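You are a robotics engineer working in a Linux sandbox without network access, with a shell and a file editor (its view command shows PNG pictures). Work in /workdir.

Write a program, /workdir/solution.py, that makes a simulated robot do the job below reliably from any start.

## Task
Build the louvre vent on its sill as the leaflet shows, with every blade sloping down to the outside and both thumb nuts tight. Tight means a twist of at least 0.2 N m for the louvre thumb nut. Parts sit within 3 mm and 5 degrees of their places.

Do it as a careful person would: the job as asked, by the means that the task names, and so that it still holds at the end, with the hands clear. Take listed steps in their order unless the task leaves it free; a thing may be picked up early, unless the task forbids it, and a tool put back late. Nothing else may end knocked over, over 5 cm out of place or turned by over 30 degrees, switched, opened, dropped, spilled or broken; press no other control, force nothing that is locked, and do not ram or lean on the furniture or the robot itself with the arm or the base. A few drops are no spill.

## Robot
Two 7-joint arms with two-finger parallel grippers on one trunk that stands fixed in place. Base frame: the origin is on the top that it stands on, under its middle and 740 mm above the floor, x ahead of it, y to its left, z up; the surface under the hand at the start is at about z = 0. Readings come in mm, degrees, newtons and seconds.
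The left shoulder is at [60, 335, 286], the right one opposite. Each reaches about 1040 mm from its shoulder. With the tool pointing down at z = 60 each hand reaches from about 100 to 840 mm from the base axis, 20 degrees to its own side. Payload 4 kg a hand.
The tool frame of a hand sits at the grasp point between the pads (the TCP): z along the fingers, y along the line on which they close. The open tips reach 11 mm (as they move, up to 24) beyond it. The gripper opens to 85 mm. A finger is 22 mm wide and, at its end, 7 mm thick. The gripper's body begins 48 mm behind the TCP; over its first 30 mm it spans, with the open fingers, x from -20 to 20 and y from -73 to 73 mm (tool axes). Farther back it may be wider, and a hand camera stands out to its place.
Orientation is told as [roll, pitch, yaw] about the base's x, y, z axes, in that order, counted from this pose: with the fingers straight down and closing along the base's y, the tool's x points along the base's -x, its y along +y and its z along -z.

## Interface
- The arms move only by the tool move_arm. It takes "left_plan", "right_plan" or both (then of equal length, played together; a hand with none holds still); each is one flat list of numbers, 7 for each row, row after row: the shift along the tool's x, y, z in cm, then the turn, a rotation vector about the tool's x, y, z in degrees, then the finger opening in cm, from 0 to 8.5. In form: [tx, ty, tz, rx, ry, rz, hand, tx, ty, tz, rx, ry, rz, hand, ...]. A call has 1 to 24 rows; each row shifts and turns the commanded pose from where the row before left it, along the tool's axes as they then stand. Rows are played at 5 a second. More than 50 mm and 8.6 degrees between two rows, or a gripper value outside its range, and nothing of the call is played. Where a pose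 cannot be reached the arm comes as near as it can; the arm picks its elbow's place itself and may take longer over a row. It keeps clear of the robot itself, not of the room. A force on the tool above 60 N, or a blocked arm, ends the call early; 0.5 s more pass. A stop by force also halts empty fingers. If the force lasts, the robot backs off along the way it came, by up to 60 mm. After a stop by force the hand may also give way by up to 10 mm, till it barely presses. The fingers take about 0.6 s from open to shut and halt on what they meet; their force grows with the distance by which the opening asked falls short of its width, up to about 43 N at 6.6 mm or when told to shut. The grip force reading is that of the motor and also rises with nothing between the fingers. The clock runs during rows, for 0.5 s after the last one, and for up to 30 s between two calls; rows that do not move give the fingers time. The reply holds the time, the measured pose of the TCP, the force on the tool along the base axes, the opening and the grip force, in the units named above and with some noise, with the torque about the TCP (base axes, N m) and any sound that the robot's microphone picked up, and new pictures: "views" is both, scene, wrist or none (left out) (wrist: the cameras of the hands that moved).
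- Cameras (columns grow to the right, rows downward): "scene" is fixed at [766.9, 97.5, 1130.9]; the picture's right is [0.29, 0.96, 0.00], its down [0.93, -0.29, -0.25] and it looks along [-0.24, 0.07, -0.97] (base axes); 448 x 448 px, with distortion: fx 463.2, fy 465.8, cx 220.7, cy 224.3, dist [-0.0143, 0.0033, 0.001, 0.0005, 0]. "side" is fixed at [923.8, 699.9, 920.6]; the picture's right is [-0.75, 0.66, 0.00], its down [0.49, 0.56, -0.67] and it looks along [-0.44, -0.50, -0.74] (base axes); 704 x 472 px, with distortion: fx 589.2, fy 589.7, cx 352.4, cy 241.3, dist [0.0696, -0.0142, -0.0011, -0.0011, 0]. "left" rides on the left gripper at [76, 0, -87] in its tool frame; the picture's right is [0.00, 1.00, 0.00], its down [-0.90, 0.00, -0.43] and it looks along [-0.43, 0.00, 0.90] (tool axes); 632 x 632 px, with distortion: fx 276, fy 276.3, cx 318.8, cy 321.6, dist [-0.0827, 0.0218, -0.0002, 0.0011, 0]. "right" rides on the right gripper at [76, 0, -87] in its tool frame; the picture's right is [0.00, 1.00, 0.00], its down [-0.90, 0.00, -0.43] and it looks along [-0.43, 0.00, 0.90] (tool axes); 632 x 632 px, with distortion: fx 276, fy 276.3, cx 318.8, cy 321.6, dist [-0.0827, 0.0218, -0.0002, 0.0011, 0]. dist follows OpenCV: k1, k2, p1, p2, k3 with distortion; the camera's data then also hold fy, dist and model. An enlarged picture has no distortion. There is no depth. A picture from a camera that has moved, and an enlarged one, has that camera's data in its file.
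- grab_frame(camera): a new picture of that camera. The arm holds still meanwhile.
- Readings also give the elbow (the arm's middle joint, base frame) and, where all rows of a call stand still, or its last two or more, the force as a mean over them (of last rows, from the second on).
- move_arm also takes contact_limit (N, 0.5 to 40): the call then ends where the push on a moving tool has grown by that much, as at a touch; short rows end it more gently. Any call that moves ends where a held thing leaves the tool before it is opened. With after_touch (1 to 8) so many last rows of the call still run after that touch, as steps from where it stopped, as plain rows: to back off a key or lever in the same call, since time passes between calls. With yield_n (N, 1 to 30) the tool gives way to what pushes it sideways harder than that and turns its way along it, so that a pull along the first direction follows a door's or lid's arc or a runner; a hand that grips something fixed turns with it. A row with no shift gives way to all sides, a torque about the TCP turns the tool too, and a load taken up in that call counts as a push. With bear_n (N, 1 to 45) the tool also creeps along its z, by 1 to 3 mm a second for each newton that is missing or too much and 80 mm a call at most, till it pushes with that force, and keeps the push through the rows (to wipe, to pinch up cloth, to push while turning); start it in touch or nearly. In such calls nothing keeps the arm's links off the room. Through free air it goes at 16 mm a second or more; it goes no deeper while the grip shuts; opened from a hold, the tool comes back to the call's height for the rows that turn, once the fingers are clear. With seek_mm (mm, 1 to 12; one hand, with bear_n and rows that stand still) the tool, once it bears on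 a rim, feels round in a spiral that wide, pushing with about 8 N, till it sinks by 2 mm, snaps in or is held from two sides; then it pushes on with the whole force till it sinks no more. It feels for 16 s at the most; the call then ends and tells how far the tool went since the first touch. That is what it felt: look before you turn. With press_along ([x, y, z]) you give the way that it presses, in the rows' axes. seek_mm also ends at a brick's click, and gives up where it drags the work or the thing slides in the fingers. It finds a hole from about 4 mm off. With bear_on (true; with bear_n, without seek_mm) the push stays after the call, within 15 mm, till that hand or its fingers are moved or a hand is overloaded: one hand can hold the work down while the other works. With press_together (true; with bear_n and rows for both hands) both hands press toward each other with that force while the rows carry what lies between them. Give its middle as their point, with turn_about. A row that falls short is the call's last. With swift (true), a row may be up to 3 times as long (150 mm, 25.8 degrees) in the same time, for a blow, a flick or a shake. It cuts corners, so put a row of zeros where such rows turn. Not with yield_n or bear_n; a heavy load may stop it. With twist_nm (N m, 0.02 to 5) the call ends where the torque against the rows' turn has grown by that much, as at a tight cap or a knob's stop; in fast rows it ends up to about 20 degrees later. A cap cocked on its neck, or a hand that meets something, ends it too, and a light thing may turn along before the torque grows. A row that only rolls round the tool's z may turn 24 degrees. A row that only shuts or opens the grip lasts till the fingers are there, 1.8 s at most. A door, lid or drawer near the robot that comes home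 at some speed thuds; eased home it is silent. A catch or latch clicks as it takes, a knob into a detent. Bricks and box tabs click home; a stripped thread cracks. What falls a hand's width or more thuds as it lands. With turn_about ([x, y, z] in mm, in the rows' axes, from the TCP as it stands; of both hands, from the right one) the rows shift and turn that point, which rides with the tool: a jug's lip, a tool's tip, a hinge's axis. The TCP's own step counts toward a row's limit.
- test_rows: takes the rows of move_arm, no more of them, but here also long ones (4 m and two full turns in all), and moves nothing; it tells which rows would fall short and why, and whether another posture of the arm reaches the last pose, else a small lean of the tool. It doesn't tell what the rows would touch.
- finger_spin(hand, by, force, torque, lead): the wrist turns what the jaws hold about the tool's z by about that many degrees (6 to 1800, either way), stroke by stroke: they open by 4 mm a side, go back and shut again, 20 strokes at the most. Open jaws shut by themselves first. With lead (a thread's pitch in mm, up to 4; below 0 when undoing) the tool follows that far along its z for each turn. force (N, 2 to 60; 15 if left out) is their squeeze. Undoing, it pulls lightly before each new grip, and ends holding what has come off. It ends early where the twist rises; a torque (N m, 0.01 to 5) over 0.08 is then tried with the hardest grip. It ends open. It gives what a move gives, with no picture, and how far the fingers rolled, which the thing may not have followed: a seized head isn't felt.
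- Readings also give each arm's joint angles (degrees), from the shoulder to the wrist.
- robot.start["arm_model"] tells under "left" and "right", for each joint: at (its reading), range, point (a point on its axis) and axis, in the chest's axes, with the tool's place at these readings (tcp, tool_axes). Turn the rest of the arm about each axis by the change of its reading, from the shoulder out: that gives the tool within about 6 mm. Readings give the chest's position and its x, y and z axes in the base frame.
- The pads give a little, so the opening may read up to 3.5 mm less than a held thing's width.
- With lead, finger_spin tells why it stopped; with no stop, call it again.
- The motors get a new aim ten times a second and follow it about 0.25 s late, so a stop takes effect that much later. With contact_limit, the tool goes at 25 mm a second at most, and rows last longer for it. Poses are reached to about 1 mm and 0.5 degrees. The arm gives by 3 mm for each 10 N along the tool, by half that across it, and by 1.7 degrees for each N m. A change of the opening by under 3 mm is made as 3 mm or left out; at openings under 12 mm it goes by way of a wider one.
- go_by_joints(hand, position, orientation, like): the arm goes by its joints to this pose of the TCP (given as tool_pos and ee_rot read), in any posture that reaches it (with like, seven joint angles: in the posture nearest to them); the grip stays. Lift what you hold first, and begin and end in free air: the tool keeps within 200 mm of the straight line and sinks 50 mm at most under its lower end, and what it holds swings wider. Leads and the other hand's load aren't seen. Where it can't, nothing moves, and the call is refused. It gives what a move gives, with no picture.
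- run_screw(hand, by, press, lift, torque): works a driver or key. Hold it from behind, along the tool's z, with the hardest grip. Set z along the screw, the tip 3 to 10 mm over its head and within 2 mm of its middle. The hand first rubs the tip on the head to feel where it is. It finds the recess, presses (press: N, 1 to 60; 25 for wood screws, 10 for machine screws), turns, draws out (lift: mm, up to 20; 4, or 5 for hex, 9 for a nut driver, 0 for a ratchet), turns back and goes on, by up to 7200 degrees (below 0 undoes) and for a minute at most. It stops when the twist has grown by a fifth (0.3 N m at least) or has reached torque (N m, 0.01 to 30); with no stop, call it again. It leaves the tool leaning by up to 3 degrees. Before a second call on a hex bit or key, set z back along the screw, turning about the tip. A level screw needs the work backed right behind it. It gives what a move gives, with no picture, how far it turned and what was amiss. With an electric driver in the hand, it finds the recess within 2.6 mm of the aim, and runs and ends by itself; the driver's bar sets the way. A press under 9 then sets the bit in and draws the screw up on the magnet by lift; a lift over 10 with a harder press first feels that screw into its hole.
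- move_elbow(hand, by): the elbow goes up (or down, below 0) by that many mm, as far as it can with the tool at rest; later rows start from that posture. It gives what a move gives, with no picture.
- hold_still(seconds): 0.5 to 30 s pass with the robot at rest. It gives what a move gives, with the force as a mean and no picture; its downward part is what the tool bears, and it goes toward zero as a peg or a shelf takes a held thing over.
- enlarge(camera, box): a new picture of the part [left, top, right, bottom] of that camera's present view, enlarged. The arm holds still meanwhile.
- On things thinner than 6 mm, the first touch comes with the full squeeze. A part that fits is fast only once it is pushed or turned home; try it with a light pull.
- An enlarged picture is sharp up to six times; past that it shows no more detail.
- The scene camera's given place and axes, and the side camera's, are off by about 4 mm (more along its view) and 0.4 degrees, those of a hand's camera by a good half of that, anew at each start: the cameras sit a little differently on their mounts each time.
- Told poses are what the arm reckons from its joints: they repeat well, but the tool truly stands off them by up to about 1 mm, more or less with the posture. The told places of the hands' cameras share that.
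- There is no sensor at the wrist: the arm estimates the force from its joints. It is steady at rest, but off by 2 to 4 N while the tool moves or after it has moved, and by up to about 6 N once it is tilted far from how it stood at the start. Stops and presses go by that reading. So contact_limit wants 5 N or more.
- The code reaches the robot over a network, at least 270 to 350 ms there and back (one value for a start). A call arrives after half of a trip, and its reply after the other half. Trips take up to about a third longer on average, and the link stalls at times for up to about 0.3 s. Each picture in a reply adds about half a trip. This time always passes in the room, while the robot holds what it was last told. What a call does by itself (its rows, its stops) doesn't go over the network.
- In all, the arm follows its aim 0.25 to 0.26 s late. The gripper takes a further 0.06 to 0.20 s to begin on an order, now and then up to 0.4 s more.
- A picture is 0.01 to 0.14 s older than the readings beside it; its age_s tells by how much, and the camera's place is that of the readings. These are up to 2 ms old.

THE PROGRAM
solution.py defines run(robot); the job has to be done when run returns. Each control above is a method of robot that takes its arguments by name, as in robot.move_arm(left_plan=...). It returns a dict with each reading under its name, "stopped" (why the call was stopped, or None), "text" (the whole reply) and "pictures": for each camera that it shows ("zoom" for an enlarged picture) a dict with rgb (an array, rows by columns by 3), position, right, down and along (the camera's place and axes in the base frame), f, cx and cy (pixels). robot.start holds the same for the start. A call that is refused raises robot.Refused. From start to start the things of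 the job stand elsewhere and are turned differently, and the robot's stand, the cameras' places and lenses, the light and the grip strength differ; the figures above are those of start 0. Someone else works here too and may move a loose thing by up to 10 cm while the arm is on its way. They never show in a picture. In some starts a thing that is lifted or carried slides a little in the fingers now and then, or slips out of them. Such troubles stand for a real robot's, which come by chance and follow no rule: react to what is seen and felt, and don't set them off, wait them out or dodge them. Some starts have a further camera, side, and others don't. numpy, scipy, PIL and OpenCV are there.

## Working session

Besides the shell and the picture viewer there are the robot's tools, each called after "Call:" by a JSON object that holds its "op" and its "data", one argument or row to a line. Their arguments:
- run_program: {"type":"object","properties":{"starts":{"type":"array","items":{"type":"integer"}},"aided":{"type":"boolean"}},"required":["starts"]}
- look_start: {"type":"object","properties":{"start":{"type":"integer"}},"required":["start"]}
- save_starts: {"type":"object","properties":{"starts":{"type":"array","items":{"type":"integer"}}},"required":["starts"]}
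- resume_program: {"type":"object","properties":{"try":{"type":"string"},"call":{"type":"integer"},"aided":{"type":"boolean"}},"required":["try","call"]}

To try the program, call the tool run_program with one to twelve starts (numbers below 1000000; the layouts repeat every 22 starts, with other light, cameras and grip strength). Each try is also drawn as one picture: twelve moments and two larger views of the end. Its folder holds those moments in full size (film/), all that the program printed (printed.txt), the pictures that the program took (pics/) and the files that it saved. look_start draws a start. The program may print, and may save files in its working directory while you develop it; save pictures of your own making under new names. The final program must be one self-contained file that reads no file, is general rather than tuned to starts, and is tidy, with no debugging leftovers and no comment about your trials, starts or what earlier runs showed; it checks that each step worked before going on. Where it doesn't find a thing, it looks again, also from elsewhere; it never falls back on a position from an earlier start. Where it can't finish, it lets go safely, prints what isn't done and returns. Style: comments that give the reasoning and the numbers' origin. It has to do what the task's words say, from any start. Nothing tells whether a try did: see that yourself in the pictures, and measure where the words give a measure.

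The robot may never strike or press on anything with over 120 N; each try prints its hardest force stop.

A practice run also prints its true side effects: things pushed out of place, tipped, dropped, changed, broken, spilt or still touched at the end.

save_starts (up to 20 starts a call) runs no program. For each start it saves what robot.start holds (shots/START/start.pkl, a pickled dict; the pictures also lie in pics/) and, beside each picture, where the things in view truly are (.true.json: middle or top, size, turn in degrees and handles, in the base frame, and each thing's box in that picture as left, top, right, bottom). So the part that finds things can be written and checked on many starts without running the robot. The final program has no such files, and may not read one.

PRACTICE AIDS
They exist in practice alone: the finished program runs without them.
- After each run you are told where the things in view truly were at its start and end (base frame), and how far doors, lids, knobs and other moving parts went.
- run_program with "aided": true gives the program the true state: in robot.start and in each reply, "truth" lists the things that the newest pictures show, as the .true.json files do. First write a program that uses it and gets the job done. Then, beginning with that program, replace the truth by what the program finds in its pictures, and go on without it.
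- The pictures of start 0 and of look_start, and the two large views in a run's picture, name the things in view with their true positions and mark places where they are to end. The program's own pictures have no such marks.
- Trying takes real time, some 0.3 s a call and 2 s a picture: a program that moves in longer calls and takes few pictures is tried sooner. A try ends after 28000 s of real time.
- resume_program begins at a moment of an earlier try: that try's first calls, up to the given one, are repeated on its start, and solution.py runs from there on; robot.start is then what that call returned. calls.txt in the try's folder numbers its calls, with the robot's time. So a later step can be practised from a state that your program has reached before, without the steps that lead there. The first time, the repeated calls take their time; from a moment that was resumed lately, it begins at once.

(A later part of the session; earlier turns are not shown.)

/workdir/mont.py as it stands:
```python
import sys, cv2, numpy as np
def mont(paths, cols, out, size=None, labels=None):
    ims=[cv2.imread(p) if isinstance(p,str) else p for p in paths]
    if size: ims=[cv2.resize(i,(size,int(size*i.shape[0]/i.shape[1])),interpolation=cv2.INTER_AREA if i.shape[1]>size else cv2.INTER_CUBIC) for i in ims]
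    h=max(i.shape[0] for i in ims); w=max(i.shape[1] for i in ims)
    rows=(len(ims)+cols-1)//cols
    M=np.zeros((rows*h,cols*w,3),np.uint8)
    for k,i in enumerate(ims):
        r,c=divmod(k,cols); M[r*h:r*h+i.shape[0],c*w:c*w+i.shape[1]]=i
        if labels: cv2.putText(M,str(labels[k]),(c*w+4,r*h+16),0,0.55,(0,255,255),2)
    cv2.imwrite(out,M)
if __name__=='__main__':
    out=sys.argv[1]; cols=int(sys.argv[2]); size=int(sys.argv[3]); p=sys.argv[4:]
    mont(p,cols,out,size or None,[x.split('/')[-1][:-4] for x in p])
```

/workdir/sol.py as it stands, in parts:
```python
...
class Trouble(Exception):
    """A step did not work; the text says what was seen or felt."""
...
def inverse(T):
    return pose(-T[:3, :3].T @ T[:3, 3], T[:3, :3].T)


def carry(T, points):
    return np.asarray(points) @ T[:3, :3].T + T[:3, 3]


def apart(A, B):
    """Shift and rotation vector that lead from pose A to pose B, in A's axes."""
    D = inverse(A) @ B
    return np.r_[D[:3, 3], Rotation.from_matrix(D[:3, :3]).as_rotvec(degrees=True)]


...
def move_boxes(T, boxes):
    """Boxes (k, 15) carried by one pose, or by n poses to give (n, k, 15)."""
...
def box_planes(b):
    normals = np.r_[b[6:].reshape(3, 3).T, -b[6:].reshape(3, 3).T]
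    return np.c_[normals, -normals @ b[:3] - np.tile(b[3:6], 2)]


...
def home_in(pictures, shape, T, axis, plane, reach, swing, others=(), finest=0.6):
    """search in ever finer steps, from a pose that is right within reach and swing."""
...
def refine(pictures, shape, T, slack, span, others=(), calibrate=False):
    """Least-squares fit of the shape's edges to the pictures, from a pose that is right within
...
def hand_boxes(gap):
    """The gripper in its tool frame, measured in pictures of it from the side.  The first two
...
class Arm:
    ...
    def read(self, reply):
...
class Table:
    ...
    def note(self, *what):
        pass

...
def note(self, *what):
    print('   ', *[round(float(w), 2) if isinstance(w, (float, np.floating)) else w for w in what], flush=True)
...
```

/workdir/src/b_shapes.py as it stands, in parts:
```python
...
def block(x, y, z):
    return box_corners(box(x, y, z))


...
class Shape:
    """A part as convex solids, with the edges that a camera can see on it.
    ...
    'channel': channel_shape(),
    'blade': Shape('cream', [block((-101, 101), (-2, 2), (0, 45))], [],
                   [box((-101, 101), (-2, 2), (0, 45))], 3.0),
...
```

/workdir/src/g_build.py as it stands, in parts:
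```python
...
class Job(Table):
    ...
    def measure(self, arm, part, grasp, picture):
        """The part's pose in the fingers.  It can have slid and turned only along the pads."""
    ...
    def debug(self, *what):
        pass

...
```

```bash
cd /workdir && cat src/g_build.py src/z_dev.py mk.py build.sh; ls runs/013_start8; tail -40 runs/013_start8/printed.txt
```

```text
# ------------------------------------------------------------------------------------- building

STEPS = [step for level in range(4) for step in (('grey holder', 1, level), ('black holder', -1, level), ('blade', 0, level))]
STEPS += [('channel', 1, 0), ('channel', -1, 0), ('head', 0, 0), ('nut', 1, 0), ('nut', -1, 0)]
GUARD = 14      # N: ends a move through what should be free air; the reading itself is off by up to 6


class Job(Table):
    """The steps of the leaflet."""

    def choose(self, kind, ways):
        """A loose part of this kind and the plan that fits it."""
        options = []
        for part in self.loose:
            if part.kind == kind:
                plan = next(plans(self.arms, kind, [part.pose], ways, self.obstacles(part)), None)
                if plan:
                    # The blade next to the sill goes first: the louvre soon stands in the hand's way.
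                    options.append((-distance(part.pose, self.sill.pose) if kind == 'blade' else plan.merit, part, plan))
        if not options:
            raise Trouble(f'no way to fit a {kind}')
        return max(options, key=lambda o: o[0])[1:]

    def go(self, arm, *goals, **options):
        """A move that should touch nothing."""
        stopped = arm.move(*goals, contact_limit=GUARD, **options)
        if stopped:
            raise Trouble(f'the {arm.name} hand was stopped: {stopped}')

    def pick(self, part, plan):
        arm, grasp = plan.arm, plan.grasp
        self.travel(arm, plan.pick)
        if not self.locate(part, [self.look(arm)], 6):
            raise Trouble(f'the {part.kind} is not where it was')
        self.go(arm, shift(z=55) @ part.pose @ grasp.tool, opening=grasp.opening)
        if not self.locate(part, [self.look(arm)], 4):
            raise Trouble(f'the {part.kind} is not where it was')
        arm.settle()
        self.go(arm, part.pose @ grasp.tool)
        arm.move(opening=max(grasp.width - 8, 0), rest=1)
        if not grasp.width - 4.5 < arm.gap < grasp.width + 1.5:
            raise Trouble(f'the fingers closed to {arm.gap} mm on the {part.kind}')
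        self.things.remove(part)
        arm.load = held_boxes(part.shape, grasp)
        self.go(arm, way_in(part.shape, grasp, [part.pose])[0])

    def measure(self, arm, part, grasp, picture):
        """The part's pose in the fingers.  It can have slid and turned only along the pads."""
        shape, T = part.shape, arm.tool @ inverse(grasp.tool)
        fingers = [box_planes(b) for b in move_boxes(arm.tool, hand_boxes(grasp.width)[:7])]
        x, y, z = arm.tool[:3, :3].T
        score, T = home_in([picture], shape, T, y, (x, z), 6, 8, fingers, 0.4)
        axes = np.abs(T[:3, :3].T @ arm.tool[:3, :3])
        T, share = refine([picture], shape, T, np.r_[axes @ (1.5, 0.5, 1.5), axes @ (0.3, 2, 0.3)], 1.5, fingers)
        self.note('held', score, share, apart(np.eye(4), inverse(arm.tool) @ T @ grasp.tool))
        self.debug(picture, part.kind, T, fingers)
        if share < 0.5:
            raise Trouble(f'the {part.kind} is not seen in the fingers')
        return inverse(arm.tool) @ T

    def debug(self, *what):
        pass

    def place(self, part, plan):
        arm, grasp = plan.arm, plan.grasp
        self.travel(arm, plan.place)
        wide = self.look(arm)
        close = arm.picture(carry(arm.tool @ inverse(grasp.tool), part.shape.corners))
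        held = self.measure(arm, part, grasp, close)
        # Seen from here, the sill has the same small errors as the part in the fingers.
        sill, share = refine([wide], self.sill.shape, self.sill.pose, (0.7, 0.7, 0.4, 0, 0, 0.1), 1.5, self.hiding(self.sill, [wide]))
        self.note('sill', share, apart(self.sill.pose, sill))
        entry, seat = (sill @ inverse(self.sill.pose) @ T @ inverse(held) for T in plan.way.poses)
        arm.settle()
        self.go(arm, entry)
        arm.settle()
        getattr(self, 'fit_' + part.kind.split()[-1])(arm, entry, seat)
        self.note('at seat', apart(np.eye(4), inverse(sill) @ arm.tool @ held), apart(np.eye(4), inverse(sill) @ seat @ held))
        part.pose = plan.way.poses[-1]
        arm.move(opening=grasp.opening, rest=1)
        arm.load = arm.load[:0]
        self.things.append(part)
        self.loose.remove(part)
        self.go(arm, *way_out(grasp, arm.tool)[1:])

    def fit_holder(self, arm, entry, seat):
        on = shift(z=POST_TOP - 10 - STUD_TOP - 4) @ entry
        self.go(arm, on, step=2)
        arm.move(shift(z=3) @ seat, contact_limit=20)
        arm.move(shift(z=-1.5) @ seat, step=1, contact_limit=8)

    def fit_blade(self, arm, entry, seat):
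        self.go(arm, shift(z=5) @ seat, step=3)
        arm.move(shift(z=-1.5) @ seat, step=1, contact_limit=6)

    def fit_channel(self, arm, entry, seat):
        inward = unit((seat - entry)[:3, 3] * [1, 1, 0])
        arm.move(pose(inward * 1.5 + Z * 1.5) @ seat, step=2, contact_limit=8)
        arm.move(shift(z=-3) @ arm.aim, step=1, contact_limit=6)

    def fit_head(self, arm, entry, seat):
        arm.move(shift(z=-2) @ seat, step=2, contact_limit=10)

    def fit_nut(self, arm, entry, seat):
        arm.move(shift(z=-10) @ entry, step=1, contact_limit=6)
        arm.read(self.robot.finger_spin(hand=arm.name, by=720, force=20, torque=0.3, lead=1))
        arm.settle()

    def step(self, kind, side, level):
        ways = [Way([self.sill.pose @ T for T in way.poses], way.merit) for way in ways_to(kind, side, level)]
        part, plan = self.choose(kind, ways)
        self.note('PLAN', kind, side, level, plan.arm.name, plan.merit, 'lean', lean_of(plan.start @ plan.grasp.tool), lean_of(plan.way.poses[-1] @ plan.grasp.tool), part.middle())
        self.pick(part, plan)
        self.place(part, plan)
        if kind == 'blade':
            part.pose = self.sill.pose @ blade_seat(level)
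        picture = self.look(plan.arm)
        T, share = refine([picture], part.shape, part.pose, (1, 1, 2, 1, 1, 1), 4, self.hiding(part, [picture]))
        self.note('check', share, apart(part.pose, T))
        self.debug(picture, kind, T, self.hiding(part, [picture]))


# ---- development only
import pickle, time
np.set_printoptions(precision=2, suppress=True, linewidth=200)
def note(self, *what):
    print('   ', *[round(float(w), 2) if isinstance(w, (float, np.floating)) else w for w in what], flush=True)
Table.note = note

class Logged:
    def __init__(s, robot):
        s.r, s.start, s.n = robot, robot.start, 0
    def __getattr__(s, name):
        if name.startswith('_'): raise AttributeError(name)
        def call(**kw):
            o = getattr(s.r, name)(**kw); s.n += 1
            h = kw.get('hand') or kw.get('camera') or ('left' if 'left_plan' in kw else 'right')
            extra = {k: v for k, v in kw.items() if k not in ('hand', 'camera', 'left_plan', 'right_plan', 'position', 'orientation', 'like', 'box')}
            if name == 'go_by_joints': extra['dq'] = round(np.abs(np.array(kw['like']) - o[h + '_joint angles']).max())
            if name in ('grab_frame', 'enlarge'): print(f'#{s.n} {name} {h}')
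            else: print(f"#{s.n} {o['time_s']:.0f}s {name} {h}", extra, o[h + '_tool_pos'], o[h + '_ee_rot'], 'F', o[h + '_ft_force'], 'M', o[h + '_moment'], 'gap', o[h + '_finger_gap'], o[h + '_grip_force'], o['stopped'] or '', flush=True)
            if name == 'finger_spin' or 'sound' in o['text']: print('      TEXT', o['text'].split('chest axes')[-1][40:].replace('\n', ' | '), [l for l in o['text'].split('\n') if 'sound' in l])
            return o
        return call

def debug(self, picture, kind, T, others=()):
    im = picture.rgb[..., ::-1].astype(np.uint8).copy()
    for u, v in edge_samples(picture, SHAPES[kind], T, others)[1]:
        if abs(u) < 2000 and abs(v) < 2000: cv2.circle(im, (int(round(u)), int(round(v))), 1, (0, 0, 255), -1)
    self.shots = getattr(self, 'shots', 0) + 1
    cv2.imwrite(f'fit_{self.robot.n:03d}_{self.shots:03d}_{kind.split()[-1]}.jpg', im)
Job.debug = debug

def save(job, k):
    robot = job.robot
    job.robot = None
    for a in job.arms: a.robot = None; a.reply = None; a.lens.cache = {}
    cached = [(a.lens.rgb, a.lens.free) for a in job.arms]
    for a in job.arms: a.lens.rgb = a.lens.free = None
    def plain(o): return {k: v for k, v in vars(o).items() if k not in ('shape',)}
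    state = dict(k=k, n=robot.n, job={k: v for k, v in vars(job).items() if k not in ('arms', 'things', 'loose', 'sill')},
                 arms=[{**{k: v for k, v in vars(a).items() if k not in ('chain', 'lens')}, 'chain': vars(a.chain), 'lens': vars(a.lens)} for a in job.arms],
                 things=[(t.kind, t.pose, t in job.loose) for t in job.things])
    pickle.dump(state, open(f'state_{k:02d}.pkl', 'wb'))
    job.robot = robot
    for a in job.arms: a.robot = robot
    print(f'=== state {k} at call {robot.n}', flush=True)

def restore(robot, state):
    def make(cls, d):
        o = cls.__new__(cls); o.__dict__.update(d); return o
    job = make(Job, state['job']); job.robot = robot; robot.n = state['n']
    job.arms = [make(Arm, {**a, 'chain': make(Chain, a['chain']), 'lens': make(Picture, a['lens']), 'robot': robot}) for a in state['arms']]
    job.things = [Thing(k, T) for k, T, _ in state['things']]
    job.loose = [t for t, s in zip(job.things, state['things']) if s[2]]
    job.sill = next(t for t in job.things if t.kind == 'sill')
    return job

STATE = None
LAST = 17

def run(robot):
    t0 = time.time()
    robot = Logged(robot)
    if STATE:
        import base64
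        state = pickle.loads(base64.b64decode(STATE)); job = restore(robot, state); first = state['k']
    else:
        job = Job(robot); job.survey(); first = 0
    try:
        for k in range(first, LAST):
            save(job, k)
            job.step(*STEPS[k])
        save(job, LAST)
    except Trouble as e:
        print('TROUBLE', e)
    print('wall', round(time.time() - t0), 'cpu', round(time.process_time()))
# usage: mk.py [LAST] [state.pkl]  -> solution.py (development build)
import sys,glob,base64,pickle
s=''.join(open(f).read() for f in sorted(glob.glob('/workdir/src/*.py')))
open('/workdir/sol.py','w').write(s)
if len(sys.argv)>1: s=s.replace('LAST = 17',f'LAST = {sys.argv[1]}')
if len(sys.argv)>2:
    b=open(sys.argv[2],'rb').read(); print('resume at call',pickle.loads(b)['n'])
    s=s.replace('STATE = None',f'STATE = {base64.b64encode(b)!r}')
open('/workdir/solution.py','w').write(s)
cd /workdir; cat src/*.py > sol.py
calls.txt
film
film.png
fit_047_001_holder.jpg
fit_054_002_holder.jpg
fit_066_003_holder.jpg
fit_073_004_holder.jpg
fit_086_005_blade.jpg
fit_092_006_blade.jpg
pics
printed.txt
solution.py
state_00.pkl
state_01.pkl
state_02.pkl
state_03.pkl
    held 0.28 1.0 [ 0.61 -0.31 -1.17 -0.14 -0.07 -0.01]
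    sill 0.86 [ 0.41  0.8   0.19  0.   -0.    0.07]
#67 254s move_arm right {'contact_limit': 14} [425.4, -213.2, 233.2] [-0.3, -39.8, 135.1] F [1.5, 1.0, -1.7] M [-0.15, 0.25, 0.4] gap 40.0 30.2 
#68 258s move_arm right {'contact_limit': 14} [423.7, -214.1, 200.8] [-0.4, -39.8, 135.1] F [1.4, 1.3, -0.9] M [-0.16, 0.11, 0.39] gap 40.0 30.1 
#69 265s move_arm right {'contact_limit': 20} [423.7, -213.6, 54.5] [-0.4, -39.8, 135.1] F [3.8, 2.0, -1.1] M [-0.09, 0.39, 0.4] gap 40.0 30.3 
#70 267s move_arm right {'contact_limit': 8} [423.6, -213.7, 52.4] [-0.3, -40.0, 135.0] F [2.5, 2.3, 6.0] M [-0.14, 0.36, 0.35] gap 40.0 30.6 
    at seat [-112.17    0.51   21.1    -0.13   -0.07   -0.07] [-112.5    0.    20.    -0.    -0.     0. ]
#71 268s move_arm right {} [423.5, -213.7, 52.3] [-0.2, -40.1, 134.9] F [1.2, 0.9, -2.3] M [-0.09, 0.26, 0.36] gap 56.5 0.1 
#72 278s move_arm right {'contact_limit': 14} [422.1, -214.1, 255.7] [-0.2, -40.0, 134.9] F [1.2, 0.7, -0.4] M [-0.19, 0.21, 0.2] gap 56.5 0.0 
#73 grab_frame right
    check 0.9 [ 0.86  1.61  0.5   0.13  0.13 -0.18]
=== state 2 at call 73
    PLAN blade 0 0 left 0.4 lean 0.0 25.0 [399.31 -27.04  30.5 ]
#74 291s go_by_joints right {'dq': 10} [117.3, -655.1, 380.3] [-0.3, 0.0, 179.9] F [0.8, 0.3, 0.1] M [0.09, 0.07, 0.09] gap 56.5 0.0 
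#75 294s go_by_joints left {'dq': 1} [457.4, 448.1, 339.8] [-0.9, -0.6, 159.9] F [-0.1, 0.0, 0.4] M [-0.1, 0.09, -0.04] gap 85.3 0.1 
#76 298s go_by_joints left {'dq': 0} [399.1, -27.4, 282.3] [-0.3, -0.2, 139.7] F [0.6, -1.0, 0.4] M [0.15, 0.25, 0.02] gap 85.3 0.1 
#77 grab_frame left
    locate blade 0.84 1.0 [ 0.82  0.97  0.   -0.    0.   -0.21]
#78 306s move_arm left {'contact_limit': 14} [399.5, -28.4, 112.7] [0.1, -0.1, 139.7] F [-0.9, -1.3, 1.2] M [0.12, -0.05, 0.13] gap 20.2 0.2 
#79 grab_frame left
    locate blade 0.82 0.96 [-0.3  -0.25  0.   -0.   -0.   -0.04]
#80 310s move_arm left {'contact_limit': 14} [399.4, -28.0, 58.2] [0.2, 0.3, 139.2] F [-1.8, -2.6, 1.5] M [0.26, -0.11, 0.1] gap 20.2 0.1 
#81 312s move_arm left {} [399.5, -27.6, 58.0] [0.1, 0.3, 139.3] F [-1.1, -1.6, 1.6] M [0.22, -0.19, 0.16] gap 4.3 27.6 
#82 321s move_arm left {'contact_limit': 14} [398.6, -26.9, 283.2] [0.2, 0.3, 139.2] F [0.3, -2.5, 0.8] M [0.27, 0.12, 0.02] gap 4.3 27.8 
#83 323s go_by_joints left {'dq': 1} [373.0, -76.8, 325.9] [-12.0, -2.5, 136.3] F [0.0, 0.1, -0.8] M [0.03, 0.03, -0.08] gap 4.3 27.6 
#84 325s go_by_joints left {'dq': 0} [336.9, -131.4, 278.7] [-24.8, 0.1, 134.9] F [-2.8, 0.4, -0.3] M [0.01, -0.13, -0.15] gap 4.3 28.3 
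#85 grab_frame left
#86 enlarge left
    held 0.59 0.96 [-4.19  0.53 -7.46  0.08  4.24 -0.07]
    sill 0.84 [-0.01  0.09 -0.02 -0.    0.   -0.03]
#87 334s move_arm left {'contact_limit': 14} [340.9, -131.6, 103.9] [-25.1, -3.6, 136.6] F [-0.6, -1.4, 0.3] M [0.1, -0.04, 0.09] gap 4.3 28.3 
#88 338s move_arm left {'contact_limit': 14} [341.2, -130.6, 71.0] [-25.7, -3.5, 137.4] F [-4.0, 1.8, 4.5] M [0.44, -0.78, 0.29] gap 4.7 27.9 
#89 340s move_arm left {'contact_limit': 6} [341.9, -129.7, 68.8] [-25.7, -3.7, 137.7] F [-1.6, 1.3, 2.2] M [0.25, -0.53, 0.18] gap 4.7 27.5 stopped in row 7 (left hand): the force on the tool changed by as much as was asked; the commanded pose now lies on the row's line, as far along as the tool got
    at seat [   1.27  -17.7    30.69    0.13  -39.84 -174.46] [  0.   -14.85  25.81   0.    38.96 175.73]
#90 342s move_arm left {} [341.9, -129.7, 68.6] [-25.8, -3.6, 137.9] F [-1.2, -2.1, 0.6] M [0.34, -0.1, -0.08] gap 20.2 0.0 
#91 351s move_arm left {'contact_limit': 14} [335.2, -143.1, 265.6] [-25.0, -4.1, 136.7] F [-2.4, -2.4, -3.1] M [0.55, -0.44, -0.15] gap 20.2 0.1 
#92 grab_frame left
    check 0.38 [-0.28 -0.7   0.43  0.51  0.21 -1.9 ]
=== state 3 at call 92
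wall 268 cpu 36
```

```bash
cd /workdir && python3 mont.py v/m.png 3 500 runs/013_start8/fit_*.jpg && ls runs/013_start8/pics | tail -20; ls runs/013_start8/film
```

```text
076_right.json
076_right.png
079_right.json
079_right.png
086_right.json
086_right.png
087_zoom.json
087_zoom.png
095_right.json
095_right.png
100_left.json
100_left.png
103_left.json
103_left.png
110_left.json
110_left.png
111_zoom.json
111_zoom.png
118_left.json
118_left.png
00_0s.png
01_17s.png
02_44s.png
03_66s.png
04_90s.png
05_109s.png
06_155s.png
07_184s.png
08_231s.png
09_265s.png
10_323s.png
11_351s.png
```

View /workdir/v/m.png

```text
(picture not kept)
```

```bash
cd /workdir && cat data.py && cat runs/013_start8/pics/111_zoom.json && python3 - <<'E'
import cv2
a=cv2.imread('runs/013_start8/pics/111_zoom.png'); b=cv2.imread('runs/013_start8/fit_086_005_blade.jpg')
print(a.shape)
import numpy as np
h=a.shape[0]
s=[cv2.resize(x[:, h//2-60:h//2+80],None,fx=2,fy=2) for x in (a,b)]
cv2.imwrite('v/m.png',np.hstack(s))
E
```

```text
import json,glob,pickle,os,numpy as np
STARTS=sorted(int(d) for d in os.listdir('/workdir/shots'))
def load(i):
    s=pickle.load(open(f'/workdir/shots/{i}/start.pkl','rb')); T={}
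    for f in glob.glob(f'/workdir/shots/{i}/pics/*.true.json'):
        for t in json.load(open(f))['things']: T[(t['name'],tuple(t['centre']))]=t
    return s,list(T.values())
def runpic(run,n):
    import cv2
    c=json.load(open(f'/workdir/runs/{run}/pics/{n}.json'))
    for k in('position','right','down','along'): c[k]=np.array(c[k])
    c['rgb']=cv2.imread(f'/workdir/runs/{run}/pics/{n}.png')[...,::-1].copy()
    return c
{"position": [365.5, -210.1, 357.6], "right": [-0.6423, -0.6417, -0.419], "down": [-0.7656, 0.5124, 0.389], "along": [-0.035, 0.5706, -0.8205], "f": 357.0, "cx": 317.7, "cy": 335.8, "age_s": 0.047}(632, 632, 3)
```

View /workdir/v/m.png

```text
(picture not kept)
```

```bash
cd /workdir && python3 - <<'E'
import re
p='src/b_shapes.py'; s=open(p).read()
s=s.replace("""Shape('cream', [block((-101, 101), (-2, 2), (0, 45))], [],""","""Shape('cream', [block((-101, 101), (-2.2, 2.2), (0, 45))], [],""")
open(p,'w').write(s)
p='src/g_build.py'; s=open(p).read()
old=s[s.index("    def measure("):s.index("    def debug(")]
new='''    def measure(self, arm, part, grasp):
        """The part's pose in the fingers.  It can have slid and turned only along the pads."""
        shape, T = part.shape, arm.tool @ inverse(grasp.tool)
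        corners = carry(inverse(grasp.tool), shape.corners)
        if part.kind == 'blade':
            # The camera sees only its upper edge, whose width tells the depth: that takes the
            # strongest enlargement, at the near end and next to the pads.
            spots = [[(x, 0, corners[:, 2].min())] for x in (corners[:, 0].max() - 4, 30)]
        else:
            spots = [corners]
        pictures = [arm.picture(carry(arm.tool, spot)) for spot in spots]
        T = arm.tool @ inverse(grasp.tool)
        fingers = [box_planes(b) for b in move_boxes(arm.tool, hand_boxes(grasp.width)[:7])]
        x, y, z = arm.tool[:3, :3].T
        axes = np.abs(T[:3, :3].T @ arm.tool[:3, :3])
        if part.kind == 'blade':
            U, share = refine(pictures, shape, T, np.r_[axes @ (4, 0.5, 4), axes @ (0.3, 3, 0.3)], 3, fingers)
            self.note('free fit', share, apart(np.eye(4), inverse(arm.tool) @ U @ grasp.tool))
            score = 0
            T, share = refine(pictures, shape, T, np.r_[axes @ (4, 0.5, 0), axes @ (0.3, 0, 0.3)], 3, fingers)
        else:
            score, T = home_in(pictures, shape, T, y, (x, z), 6, 8, fingers, 0.4)
            T, share = refine(pictures, shape, T, np.r_[axes @ (1.5, 0.5, 1.5), axes @ (0.3, 2, 0.3)], 1.5, fingers)
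        self.note('held', score, share, apart(np.eye(4), inverse(arm.tool) @ T @ grasp.tool))
        for picture in pictures:
            self.debug(picture, part.kind, T, fingers)
        if share < 0.3:
            raise Trouble(f'the {part.kind} is not seen in the fingers')
        return inverse(arm.tool) @ T

'''
s=s.replace(old,new)
s=s.replace("""        close = arm.picture(carry(arm.tool @ inverse(grasp.tool), part.shape.corners))
        held = self.measure(arm, part, grasp, close)
""","""        held = self.measure(arm, part, grasp)
""")
open(p,'w').write(s)
E
python3 mk.py 17 runs/013_start8/state_02.pkl; sed -n 70,76p runs/013_start8/calls.txt | cut -c1-150
```

```text
resume at call 73
70 266.8 s move_arm
71 268.5 s move_arm
72 277.6 s move_arm
73 278.0 s grab_frame
74 290.7 s go_by_joints
75 294.4 s go_by_joints
76 298.0 s go_by_joints
```

Call:
{"op": "resume_program", "data": {
  "try": "013_start8",
  "call": 73
}}

```text
start 8: the program ran to its end; ended at 646 s after 109 calls; force stops 0; side effects: none; picture: runs/014_start8/film.png
truly, at the start (base frame, mm): blade holder middle [619.0, -121.0, 20.0], turned 124.0 degrees; blade holder middle [334.0, 118.0, 20.0], turned 140.0 degrees; louvre blade middle [467.0, 53.0, 31.0], turned 140.0 degrees; blade holder middle [656.0, -168.0, 20.0], turned 113.0 degrees; blade holder middle [318.0, 193.0, 20.0], turned 129.0 degrees; louvre blade middle [444.0, 26.0, 31.0], turned 140.0 degrees; blade holder middle [550.0, -179.0, 20.0], turned 142.0 degrees; blade holder middle [222.0, 26.0, 20.0], turned 138.0 degrees; louvre blade middle [422.0, 0.0, 31.0], turned 140.0 degrees; blade holder middle [530.0, -266.0, 20.0], turned 170.0 degrees; blade holder middle [224.0,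 120.0, 20.0], turned 152.0 degrees; louvre blade middle [399.0, -27.0, 31.0], turned 140.0 degrees; louvre head middle [123.0, 157.0, 6.0], turned -127.0 degrees; jamb channel middle [361.0, -324.0, 80.0], turned 134.0 degrees; jamb channel middle [136.0, -100.0, 80.0], turned -48.0 degrees; louvre thumb nut middle [703.0, -232.0, 8.0], turned 105.0 degrees
truly, at the end (base frame, mm): blade holder middle [662.0, -120.0, 20.0], turned 172.0 degrees; blade holder middle [334.0, 118.0, 20.0], turned 140.0 degrees; louvre blade middle [467.0, 53.0, 31.0], turned 140.0 degrees; blade holder middle [414.0, -203.0, 40.0], turned 135.0 degrees; blade holder middle [265.0, -52.0, 120.0], turned 135.0 degrees; louvre blade middle [444.0, 26.0, 31.0], turned 140.0 degrees; blade holder middle [414.0, -203.0, 80.0], turned 135.0 degrees; blade holder middle [264.0, -52.0, 40.0], turned 135.0 degrees; louvre blade middle [339.0, -128.0, 81.0], turned 135.0 degrees; blade holder middle [530.0, -266.0, 20.0], turned 170.0 degrees; blade holder middle [264.0, -53.0, 80.0], turned 135.0 degrees; louvre blade middle [339.0, -128.0, 42.0], turned 135.0 degrees; louvre head middle [123.0, 157.0, 6.0], turned -127.0 degrees; jamb channel middle [361.0, -324.0, 80.0], turned 134.0 degrees; jamb channel middle [136.0, -100.0, 80.0], turned -48.0 degrees; louvre thumb nut middle [703.0, -232.0, 8.0], turned 105.0 degrees
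ve_arm right {'contact_limit': 20} [265.3, -54.4, 135.5] [0.1, 30.2, -44.9] F [0.7, 0.4, 0.7] M [-0.2, 0.14, 0.26] gap 40.0 31.0 
#169 605s move_arm right {'contact_limit': 8} [265.3, -54.3, 133.6] [0.1, 30.2, -44.8] F [-0.1, 0.9, 1.5] M [-0.35, 0.08, 0.29] gap 40.0 30.2 stopped in row 5 (right hand): the force on the tool changed by as much as was asked; the commanded pose now lies on the row's line, as far along as the tool got
    at seat [112.79  -0.8  101.78   0.02   0.01   0.38] [112.5   0.  100.    0.    0.    0. ]
#170 606s move_arm right {} [265.3, -54.3, 133.6] [0.1, 30.2, -44.8] F [0.1, 1.3, 0.8] M [-0.36, 0.09, 0.28] gap 56.5 0.2 
#171 612s move_arm right {'contact_limit': 14} [265.3, -55.6, 255.7] [0.1, 30.2, -44.8] F [1.3, 2.4, -0.9] M [-0.31, 0.17, 0.46] gap 56.5 0.1 
#172 grab_frame right
    check 0.94 [-0.46  1.48  2.13 -0.56 -0.28  0.21]
=== state 7 at call 172
    PLAN black holder -1 2 left 0.64 lean 40.0 40.0 [ 620.04 -120.86   20.  ]
#173 617s go_by_joints right {'dq': 1} [385.4, -401.5, 307.0] [-4.0, 15.5, -110.1] F [1.0, 2.1, 0.6] M [-0.35, 0.08, 0.27] gap 56.5 0.0 
#174 620s go_by_joints right {'dq': 12} [116.8, -655.3, 379.8] [0.0, 0.1, -179.8] F [0.0, 0.8, 0.9] M [0.0, -0.03, 0.19] gap 56.5 0.1 
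#175 624s go_by_joints left {'dq': 2} [576.1, 481.2, 322.1] [-9.0, 19.2, 144.8] F [-0.6, -1.1, 1.4] M [0.13, 0.12, 0.15] gap 20.2 0.1 
#176 627s go_by_joints left {'dq': 2} [618.2, -117.6, 263.8] [0.2, 40.0, 123.6] F [-0.5, -3.2, 1.2] M [0.31, 0.08, 0.3] gap 20.2 0.1 
#177 grab_frame left
    locate black holder 0.65 0.92 [ 0.34 -0.63 -0.   -0.    0.    0.29]
#178 636s move_arm left {'contact_limit': 14} [617.6, -117.6, 87.3] [-0.4, 39.9, 123.1] F [0.2, -2.2, 2.2] M [0.4, 0.41, 0.4] gap 56.2 0.1 
#179 grab_frame left
    locate black holder 0.69 0.93 [ 0.03  0.24 -0.    0.    0.    0.15]
#180 640s move_arm left {'contact_limit': 14} [616.5, -117.8, 31.3] [0.0, 40.0, 123.7] F [0.8, -1.2, 2.4] M [0.27, 0.47, 0.24] gap 56.2 0.1 
#181 642s move_arm left {} [616.5, -117.8, 31.5] [0.0, 40.0, 123.7] F [0.8, -1.3, 2.3] M [0.26, 0.48, 0.25] gap 40.0 30.6 
#182 646s move_arm left {'contact_limit': 14} [617.0, -117.9, 116.1] [0.0, 40.1, 123.7] F [0.3, -3.8, -1.6] M [0.34, 0.2, 0.28] gap 32.4 0.0 stopped in row 3 (left hand): the held thing left the tool; the commanded pose is now the measured one
TROUBLE the left hand was stopped: stopped in row 3 (left hand): the held thing left the tool; the commanded pose is now the measured one
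wall 293 cpu 16
```

```bash
cd /workdir && cut -c1-210 runs/014_start8/printed.txt | grep -v "go_by_joints\|grab_frame\|enlarge" | head -120; tail -c 600 runs/014_start8/calls.txt
```

```text
=== state 2 at call 73
    PLAN blade 0 0 left 0.4 lean 0.0 25.0 [399.31 -27.04  30.5 ]
    locate blade 0.84 1.0 [ 0.76  0.98  0.   -0.    0.   -0.16]
#78 306s move_arm left {'contact_limit': 14} [399.4, -29.2, 112.9] [0.3, 0.1, 139.3] F [-1.0, -0.9, 1.3] M [0.03, -0.1, 0.19] gap 19.4 0.1 
    locate blade 0.82 1.0 [-0.17 -0.37  0.   -0.   -0.   -0.07]
#80 310s move_arm left {'contact_limit': 14} [399.2, -27.7, 57.5] [0.3, 0.1, 139.3] F [-0.9, -2.4, 2.3] M [0.27, 0.06, 0.12] gap 19.4 0.0 
#81 311s move_arm left {} [399.6, -27.4, 57.6] [0.0, 0.2, 139.7] F [-1.7, -1.3, 1.7] M [0.12, -0.09, 0.12] gap 4.3 27.5 
#82 321s move_arm left {'contact_limit': 14} [398.6, -27.3, 282.6] [0.0, 0.1, 139.7] F [-2.2, -1.0, -1.9] M [0.14, -0.27, -0.05] gap 4.3 27.7 
    free fit 0.97 [-1.22  0.64 -2.73  0.08  0.75  0.08]
    held 0 0.97 [-0.18  0.68 -0.    0.09 -0.    0.08]
    sill 0.84 [ 0.48  0.04 -0.07 -0.   -0.   -0.05]
#88 334s move_arm left {'contact_limit': 14} [335.8, -131.2, 110.8] [-25.0, 0.1, 134.9] F [-1.9, -0.7, 1.9] M [-0.02, -0.09, 0.01] gap 4.3 28.1 
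#89 337s move_arm left {'contact_limit': 14} [335.2, -130.9, 76.4] [-25.0, 0.1, 135.0] F [-3.6, -3.6, -0.4] M [0.52, -0.32, 0.03] gap 4.3 28.1 
#90 340s move_arm left {'contact_limit': 6} [335.6, -131.7, 70.6] [-25.0, 0.1, 134.9] F [0.7, 0.2, -0.6] M [0.09, 0.2, -0.02] gap 4.3 27.4 
    at seat [  0.21 -14.81  25.04   0.11  39.09 175.69] [ -0.   -14.85  25.81   0.    38.96 175.73]
#91 341s move_arm left {} [335.6, -132.0, 69.7] [-25.0, -0.2, 134.9] F [-1.2, -0.3, -0.7] M [0.05, -0.01, -0.06] gap 20.2 0.0 
#92 350s move_arm left {'contact_limit': 14} [326.5, -140.8, 265.8] [-25.0, -0.1, 134.9] F [-0.7, -2.3, -2.3] M [0.4, -0.14, 0.03] gap 20.2 0.1 
    check 0.95 [ 0.43  0.23  0.48  0.09  0.19 -0.04]
=== state 3 at call 93
    PLAN grey holder 1 1 right 0.37 lean 40.0 40.0 [225.4  119.83  20.  ]
    locate grey holder 0.6 0.93 [-0.87  1.34  0.   -0.    0.   -0.62]
#99 376s move_arm right {'contact_limit': 14} [228.2, 116.8, 86.5] [0.2, 39.9, -28.3] F [1.6, 0.8, -0.1] M [-0.23, 0.31, 0.33] gap 56.5 0.0 
    locate grey holder 0.57 0.99 [ 0.63 -0.13  0.   -0.    0.    0.42]
#101 380s move_arm right {'contact_limit': 14} [228.0, 116.6, 31.5] [0.3, 39.9, -28.3] F [1.1, 1.8, -1.1] M [-0.27, 0.22, 0.43] gap 56.5 0.0 
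#102 382s move_arm right {} [227.7, 116.3, 31.9] [0.3, 39.8, -27.8] F [1.2, 2.7, -0.5] M [-0.46, 0.27, 0.5] gap 40.0 30.8 
#103 392s move_arm right {'contact_limit': 14} [227.8, 116.5, 264.3] [-0.2, 39.9, -28.1] F [1.0, 1.6, -1.5] M [-0.26, 0.29, 0.36] gap 40.0 30.6 
    held 0.59 0.98 [-1.39 -0.24  0.79 -0.03  3.97 -0.13]
    sill 1.0 [-0.    1.65  0.    0.    0.    0.03]
#107 397s move_arm right {'contact_limit': 14} [265.4, -55.1, 235.2] [-0.2, 35.9, -45.4] F [1.2, 0.7, -1.2] M [-0.06, 0.35, 0.4] gap 40.0 30.9 
#108 402s move_arm right {'contact_limit': 14} [266.7, -55.6, 202.2] [-0.2, 35.9, -45.4] F [1.7, 1.2, 0.7] M [-0.33, 0.23, 0.37] gap 40.0 30.9 
#109 407s move_arm right {'contact_limit': 20} [266.5, -56.2, 95.7] [-0.1, 36.0, -45.3] F [0.6, 0.7, -1.5] M [0.1, 0.3, 0.29] gap 40.0 30.4 
#110 409s move_arm right {'contact_limit': 8} [266.6, -56.0, 94.6] [-0.1, 36.0, -45.4] F [0.4, 0.0, -0.2] M [-0.06, 0.25, 0.2] gap 40.0 30.0 stopped in row 5 (right hand): the force on the tool changed by as mu
    at seat [111.73  -0.22  61.66  -0.02   0.03  -0.2 ] [112.5  -0.   60.    0.   -0.   -0. ]
#111 410s move_arm right {} [266.6, -56.1, 94.5] [-0.1, 36.0, -45.4] F [0.6, -0.4, -0.9] M [-0.09, 0.23, 0.2] gap 56.5 0.1 
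#112 418s move_arm right {'contact_limit': 14} [267.2, -57.5, 255.9] [-0.1, 35.9, -45.4] F [1.5, 1.3, -1.0] M [-0.13, 0.27, 0.37] gap 56.5 0.1 
    check 0.92 [-1.37  1.87  2.39 -0.38 -0.17 -0.12]
=== state 4 at call 113
    PLAN black holder -1 1 left 0.51 lean 40.0 40.0 [ 550.25 -179.14   20.  ]
    locate black holder 0.69 0.93 [-0.68 -1.18 -0.    0.    0.   -0.37]
#119 442s move_arm left {'contact_limit': 14} [546.4, -176.5, 86.6] [0.1, -39.7, -38.3] F [-3.4, -0.9, 1.3] M [0.05, -0.15, 0.51] gap 56.2 0.0 
    locate black holder 0.69 0.94 [ 0.24  0.01 -0.    0.   -0.    0.09]
#121 446s move_arm left {'contact_limit': 14} [547.8, -176.1, 31.3] [0.0, -40.1, -38.2] F [1.1, -4.1, 3.0] M [0.48, 0.54, 0.44] gap 56.2 0.0 
#122 448s move_arm left {} [547.7, -176.1, 31.4] [0.0, -40.1, -38.2] F [1.0, -4.1, 2.9] M [0.42, 0.5, 0.46] gap 40.0 30.5 
#123 458s move_arm left {'contact_limit': 14} [547.5, -175.2, 264.0] [0.0, -40.1, -38.2] F [0.0, -4.4, 0.4] M [0.47, 0.3, 0.36] gap 40.0 30.6 
    held 0.64 0.91 [ 0.32  0.55 -0.51 -0.03  1.33  0.1 ]
    sill 0.81 [ 0.38  0.16 -0.13  0.    0.    0.01]
#127 463s move_arm left {'contact_limit': 14} [412.2, -201.5, 233.2] [-0.1, -41.0, -44.9] F [-0.2, -3.4, 2.4] M [0.41, 0.37, 0.54] gap 40.0 30.7 
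#128 467s move_arm left {'contact_limit': 14} [412.4, -200.1, 200.9] [-0.3, -41.5, -44.8] F [1.4, -1.6, 0.8] M [0.16, 0.39, 0.23] gap 40.0 30.2 
#129 472s move_arm left {'contact_limit': 20} [412.5, -200.4, 93.8] [-0.2, -41.4, -44.9] F [-2.5, -0.1, 2.0] M [0.31, 0.34, 0.5] gap 40.0 30.1 
#130 474s move_arm left {'contact_limit': 8} [412.3, -200.7, 91.5] [-0.3, -41.4, -44.9] F [-1.3, 1.0, 5.3] M [0.38, 0.45, 0.4] gap 40.0 30.8 
    at seat [-112.32   -0.01   60.71    0.14    0.07   -0.07] [-112.5   -0.    60.     0.     0.     0. ]
#131 476s move_arm left {} [412.2, -200.7, 91.4] [-0.3, -41.5, -44.9] F [1.2, -2.7, 0.4] M [0.22, 0.29, 0.38] gap 56.5 0.1 
#132 484s move_arm left {'contact_limit': 14} [411.9, -199.7, 255.5] [-0.3, -42.0, -44.8] F [0.6, -3.6, 0.6] M [0.29, 0.3, 0.24] gap 56.5 0.1 
    check 0.96 [-0.22  0.66 -0.93  0.42 -0.1  -0.11]
=== state 5 at call 133
    PLAN blade 0 1 left 0.4 lean 0.0 25.0 [421.99  -0.25  30.5 ]
    locate blade 0.86 1.0 [ 0.87  1.11  0.   -0.    0.   -0.15]
#137 506s move_arm left {'contact_limit': 14} [422.7, -0.8, 113.2] [0.1, 0.1, 139.3] F [-0.9, -2.4, 1.4] M [0.28, -0.12, 0.05] gap 20.5 0.0 
    locate blade 0.83 1.0 [-0.22 -0.36  0.   -0.   -0.   -0.06]
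#139 510s move_arm left {'contact_limit': 14} [421.9, -0.8, 57.2] [-0.4, 0.1, 139.3] F [-2.8, -1.6, 2.1] M [0.18, -0.32, 0.17] gap 20.5 0.0 
#140 511s move_arm left {} [422.0, -0.9, 57.6] [-0.3, 0.2, 139.4] F [-2.9, -1.6, 2.5] M [0.18, -0.31, 0.19] gap 4.3 27.7 
#141 521s move_arm left {'contact_limit': 14} [421.5, -1.2, 282.6] [-0.3, 0.2, 139.3] F [-0.4, -1.6, -2.0] M [0.19, -0.03, -0.16] gap 4.3 28.1 
    free fit 0.97 [-1.14  0.68 -2.74  0.09  0.36 -0.  ]
    held 0 1.0 [-0.3   0.72  0.    0.09  0.   -0.  ]
    sill 0.77 [ 0.    0.17 -0.02 -0.   -0.   -0.04]
#147 533s move_arm left {'contact_limit': 14} [336.1, -132.0, 150.9] [-25.0, 0.0, 134.8] F [-0.7, -0.9, 0.8] M [0.14, 0.14, 0.07] gap 4.3 27.8 
#148 536s move_arm left {'contact_limit': 14} [336.4, -131.8, 116.9] [-25.0, -0.1, 134.8] F [-0.5, -0.9, 1.1] M [0.12, 0.08, 0.09] gap 4.3 27.9 
#149 538s move_arm left {'contact_limit': 6} [335.8, -132.1, 110.8] [-24.6, 0.1, 135.2] F [-2.1, -3.0, 0.8] M [0.24, -0.08, 0.1] gap 4.3 27.1 
    at seat [   0.51  -14.3    65.62   -0.04  -38.41 -175.5 ] [  0.   -14.85  65.81  -0.    38.96 175.73]
#150 540s move_arm left {} [335.6, -132.1, 110.7] [-24.7, 0.1, 135.1] F [-0.9, -2.7, 0.0] M [0.35, 0.01, 0.19] gap 20.2 0.1 
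#151 547s move_arm left {'contact_limit': 14} [326.0, -140.4, 266.6] [-24.7, 0.2, 135.1] F [-2.9, -2.8, -2.5] M [0.41, -0.37, -0.16] gap 20.2 0.0 
    check 1.0 [ 0.3   0.48  0.55  0.26  0.05 -0.08]
=== state 6 at call 152
    PLAN grey holder 1 2 right 0.41 lean 30.0 30.0 [318.13 191.45  20.  ]
    locate grey holder 0.67 0.91 [-0.56 -0.39  0.    0.    0.    0.09]
#158 573s move_arm right {'contact_limit': 14} [319.1, 190.5, 87.6] [0.0, 30.2, -51.6] F [1.2, 2.0, -0.4] M [-0.18, 0.14, 0.43] gap 56.5 0.0 
    locate grey holder 0.6 1.0 [ 0.3   0.08  0.   -0.    0.    0.37]
#160 577s move_arm right {'contact_limit': 14} [318.7, 189.7, 33.1] [-0.1, 30.2, -51.1] F [-0.4, 0.7, -0.4] M [-0.14, 0.07, 0.21] gap 56.5 0.0 
#161 579s move_arm right {} [318.6, 189.6, 33.3] [-0.1, 30.1, -51.1] F [-0.4, 0.7, -0.3] M [-0.14, 0.05, 0.21] gap 40.0 30.1 
#162 589s move_arm right {'contact_limit': 14} [318.6, 190.0, 267.0] [-0.1, 30.1, -51.1] F [1.3, 1.0, 0.0] M [-0.22, 0.17, 0.32] gap 40.0 30.7 
    held 0.57 0.97 [ 0.92 -0.06 -1.15  0.18 -0.21 -0.1 ]
    sill 0.98 [-0.45  1.97  0.2   0.   -0.    0.04]
#166 595s move_arm right {'contact_limit': 14} [264.6, -54.5, 233.3] [-0.1, 30.0, -45.3] F [0.6, 0.1, -0.7] M [-0.04, 0.21, 0.22] gap 40.0 30.4 
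#167 599s move_arm right {'contact_limit': 14} [265.6, -54.5, 202.2] [0.0, 30.2, -44.9] F [0.2, 1.0, 0.0] M [-0.33, 0.02, 0.3] gap 40.0 29.7 
#168 603s move_arm right {'contact_limit': 20} [265.3, -54.4, 135.5] [0.1, 30.2, -44.9] F [0.7, 0.4, 0.7] M [-0.2, 0.14, 0.26] gap 40.0 31.0 
#169 605s move_arm right {'contact_limit': 8} [265.3, -54.3, 133.6] [0.1, 30.2, -44.8] F [-0.1, 0.9, 1.5] M [-0.35, 0.08, 0.29] gap 40.0 30.2 stopped in row 5 (right hand): the force on the tool changed by as m
    at seat [112.79  -0.8  101.78   0.02   0.01   0.38] [112.5   0.  100.    0.    0.    0. ]
#170 606s move_arm right {} [265.3, -54.3, 133.6] [0.1, 30.2, -44.8] F [0.1, 1.3, 0.8] M [-0.36, 0.09, 0.28] gap 56.5 0.2 
#171 612s move_arm right {'contact_limit': 14} [265.3, -55.6, 255.7] [0.1, 30.2, -44.8] F [1.3, 2.4, -0.9] M [-0.31, 0.17, 0.46] gap 56.5 0.1 
    check 0.94 [-0.46  1.48  2.13 -0.56 -0.28  0.21]
=== state 7 at call 172
    PLAN black holder -1 2 left 0.64 lean 40.0 40.0 [ 620.04 -120.86   20.  ]
    locate black holder 0.65 0.92 [ 0.34 -0.63 -0.   -0.    0.    0.29]
#178 636s move_arm left {'contact_limit': 14} [617.6, -117.6, 87.3] [-0.4, 39.9, 123.1] F [0.2, -2.2, 2.2] M [0.4, 0.41, 0.4] gap 56.2 0.1 
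    locate black holder 0.69 0.93 [ 0.03  0.24 -0.    0.    0.    0.15]
#180 640s move_arm left {'contact_limit': 14} [616.5, -117.8, 31.3] [0.0, 40.0, 123.7] F [0.8, -1.2, 2.4] M [0.27, 0.47, 0.24] gap 56.2 0.1 
#181 642s move_arm left {} [616.5, -117.8, 31.5] [0.0, 40.0, 123.7] F [0.8, -1.3, 2.3] M [0.26, 0.48, 0.25] gap 40.0 30.6 
#182 646s move_arm left {'contact_limit': 14} [617.0, -117.9, 116.1] [0.0, 40.1, 123.7] F [0.3, -3.8, -1.6] M [0.34, 0.2, 0.28] gap 32.4 0.0 stopped in row 3 (left hand): the held thing left the tool; the comma
TROUBLE the left hand was stopped: stopped in row 3 (left hand): the held thing left the tool; the commanded pose is now the measured one
wall 293 cpu 16
6 564.5 s go_by_joints
157 564.8 s grab_frame
158 573.2 s move_arm
159 573.6 s grab_frame
160 576.9 s move_arm
161 578.9 s move_arm
162 589.0 s move_arm
163 591.6 s go_by_joints
164 592.0 s grab_frame
165 592.6 s enlarge
166 595.0 s move_arm
167 599.2 s move_arm
168 602.7 s move_arm
169 604.9 s move_arm
170 606.4 s move_arm
171 612.1 s move_arm
172 612.5 s grab_frame
173 616.9 s go_by_joints
174 620.1 s go_by_joints
175 623.6 s go_by_joints
176 627.1 s go_by_joints
177 627.5 s grab_frame
178 635.8 s move_arm
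179 636.3 s grab_frame
180 639.6 s move_arm
181 641.6 s move_arm
182 645.7 s move_arm
```

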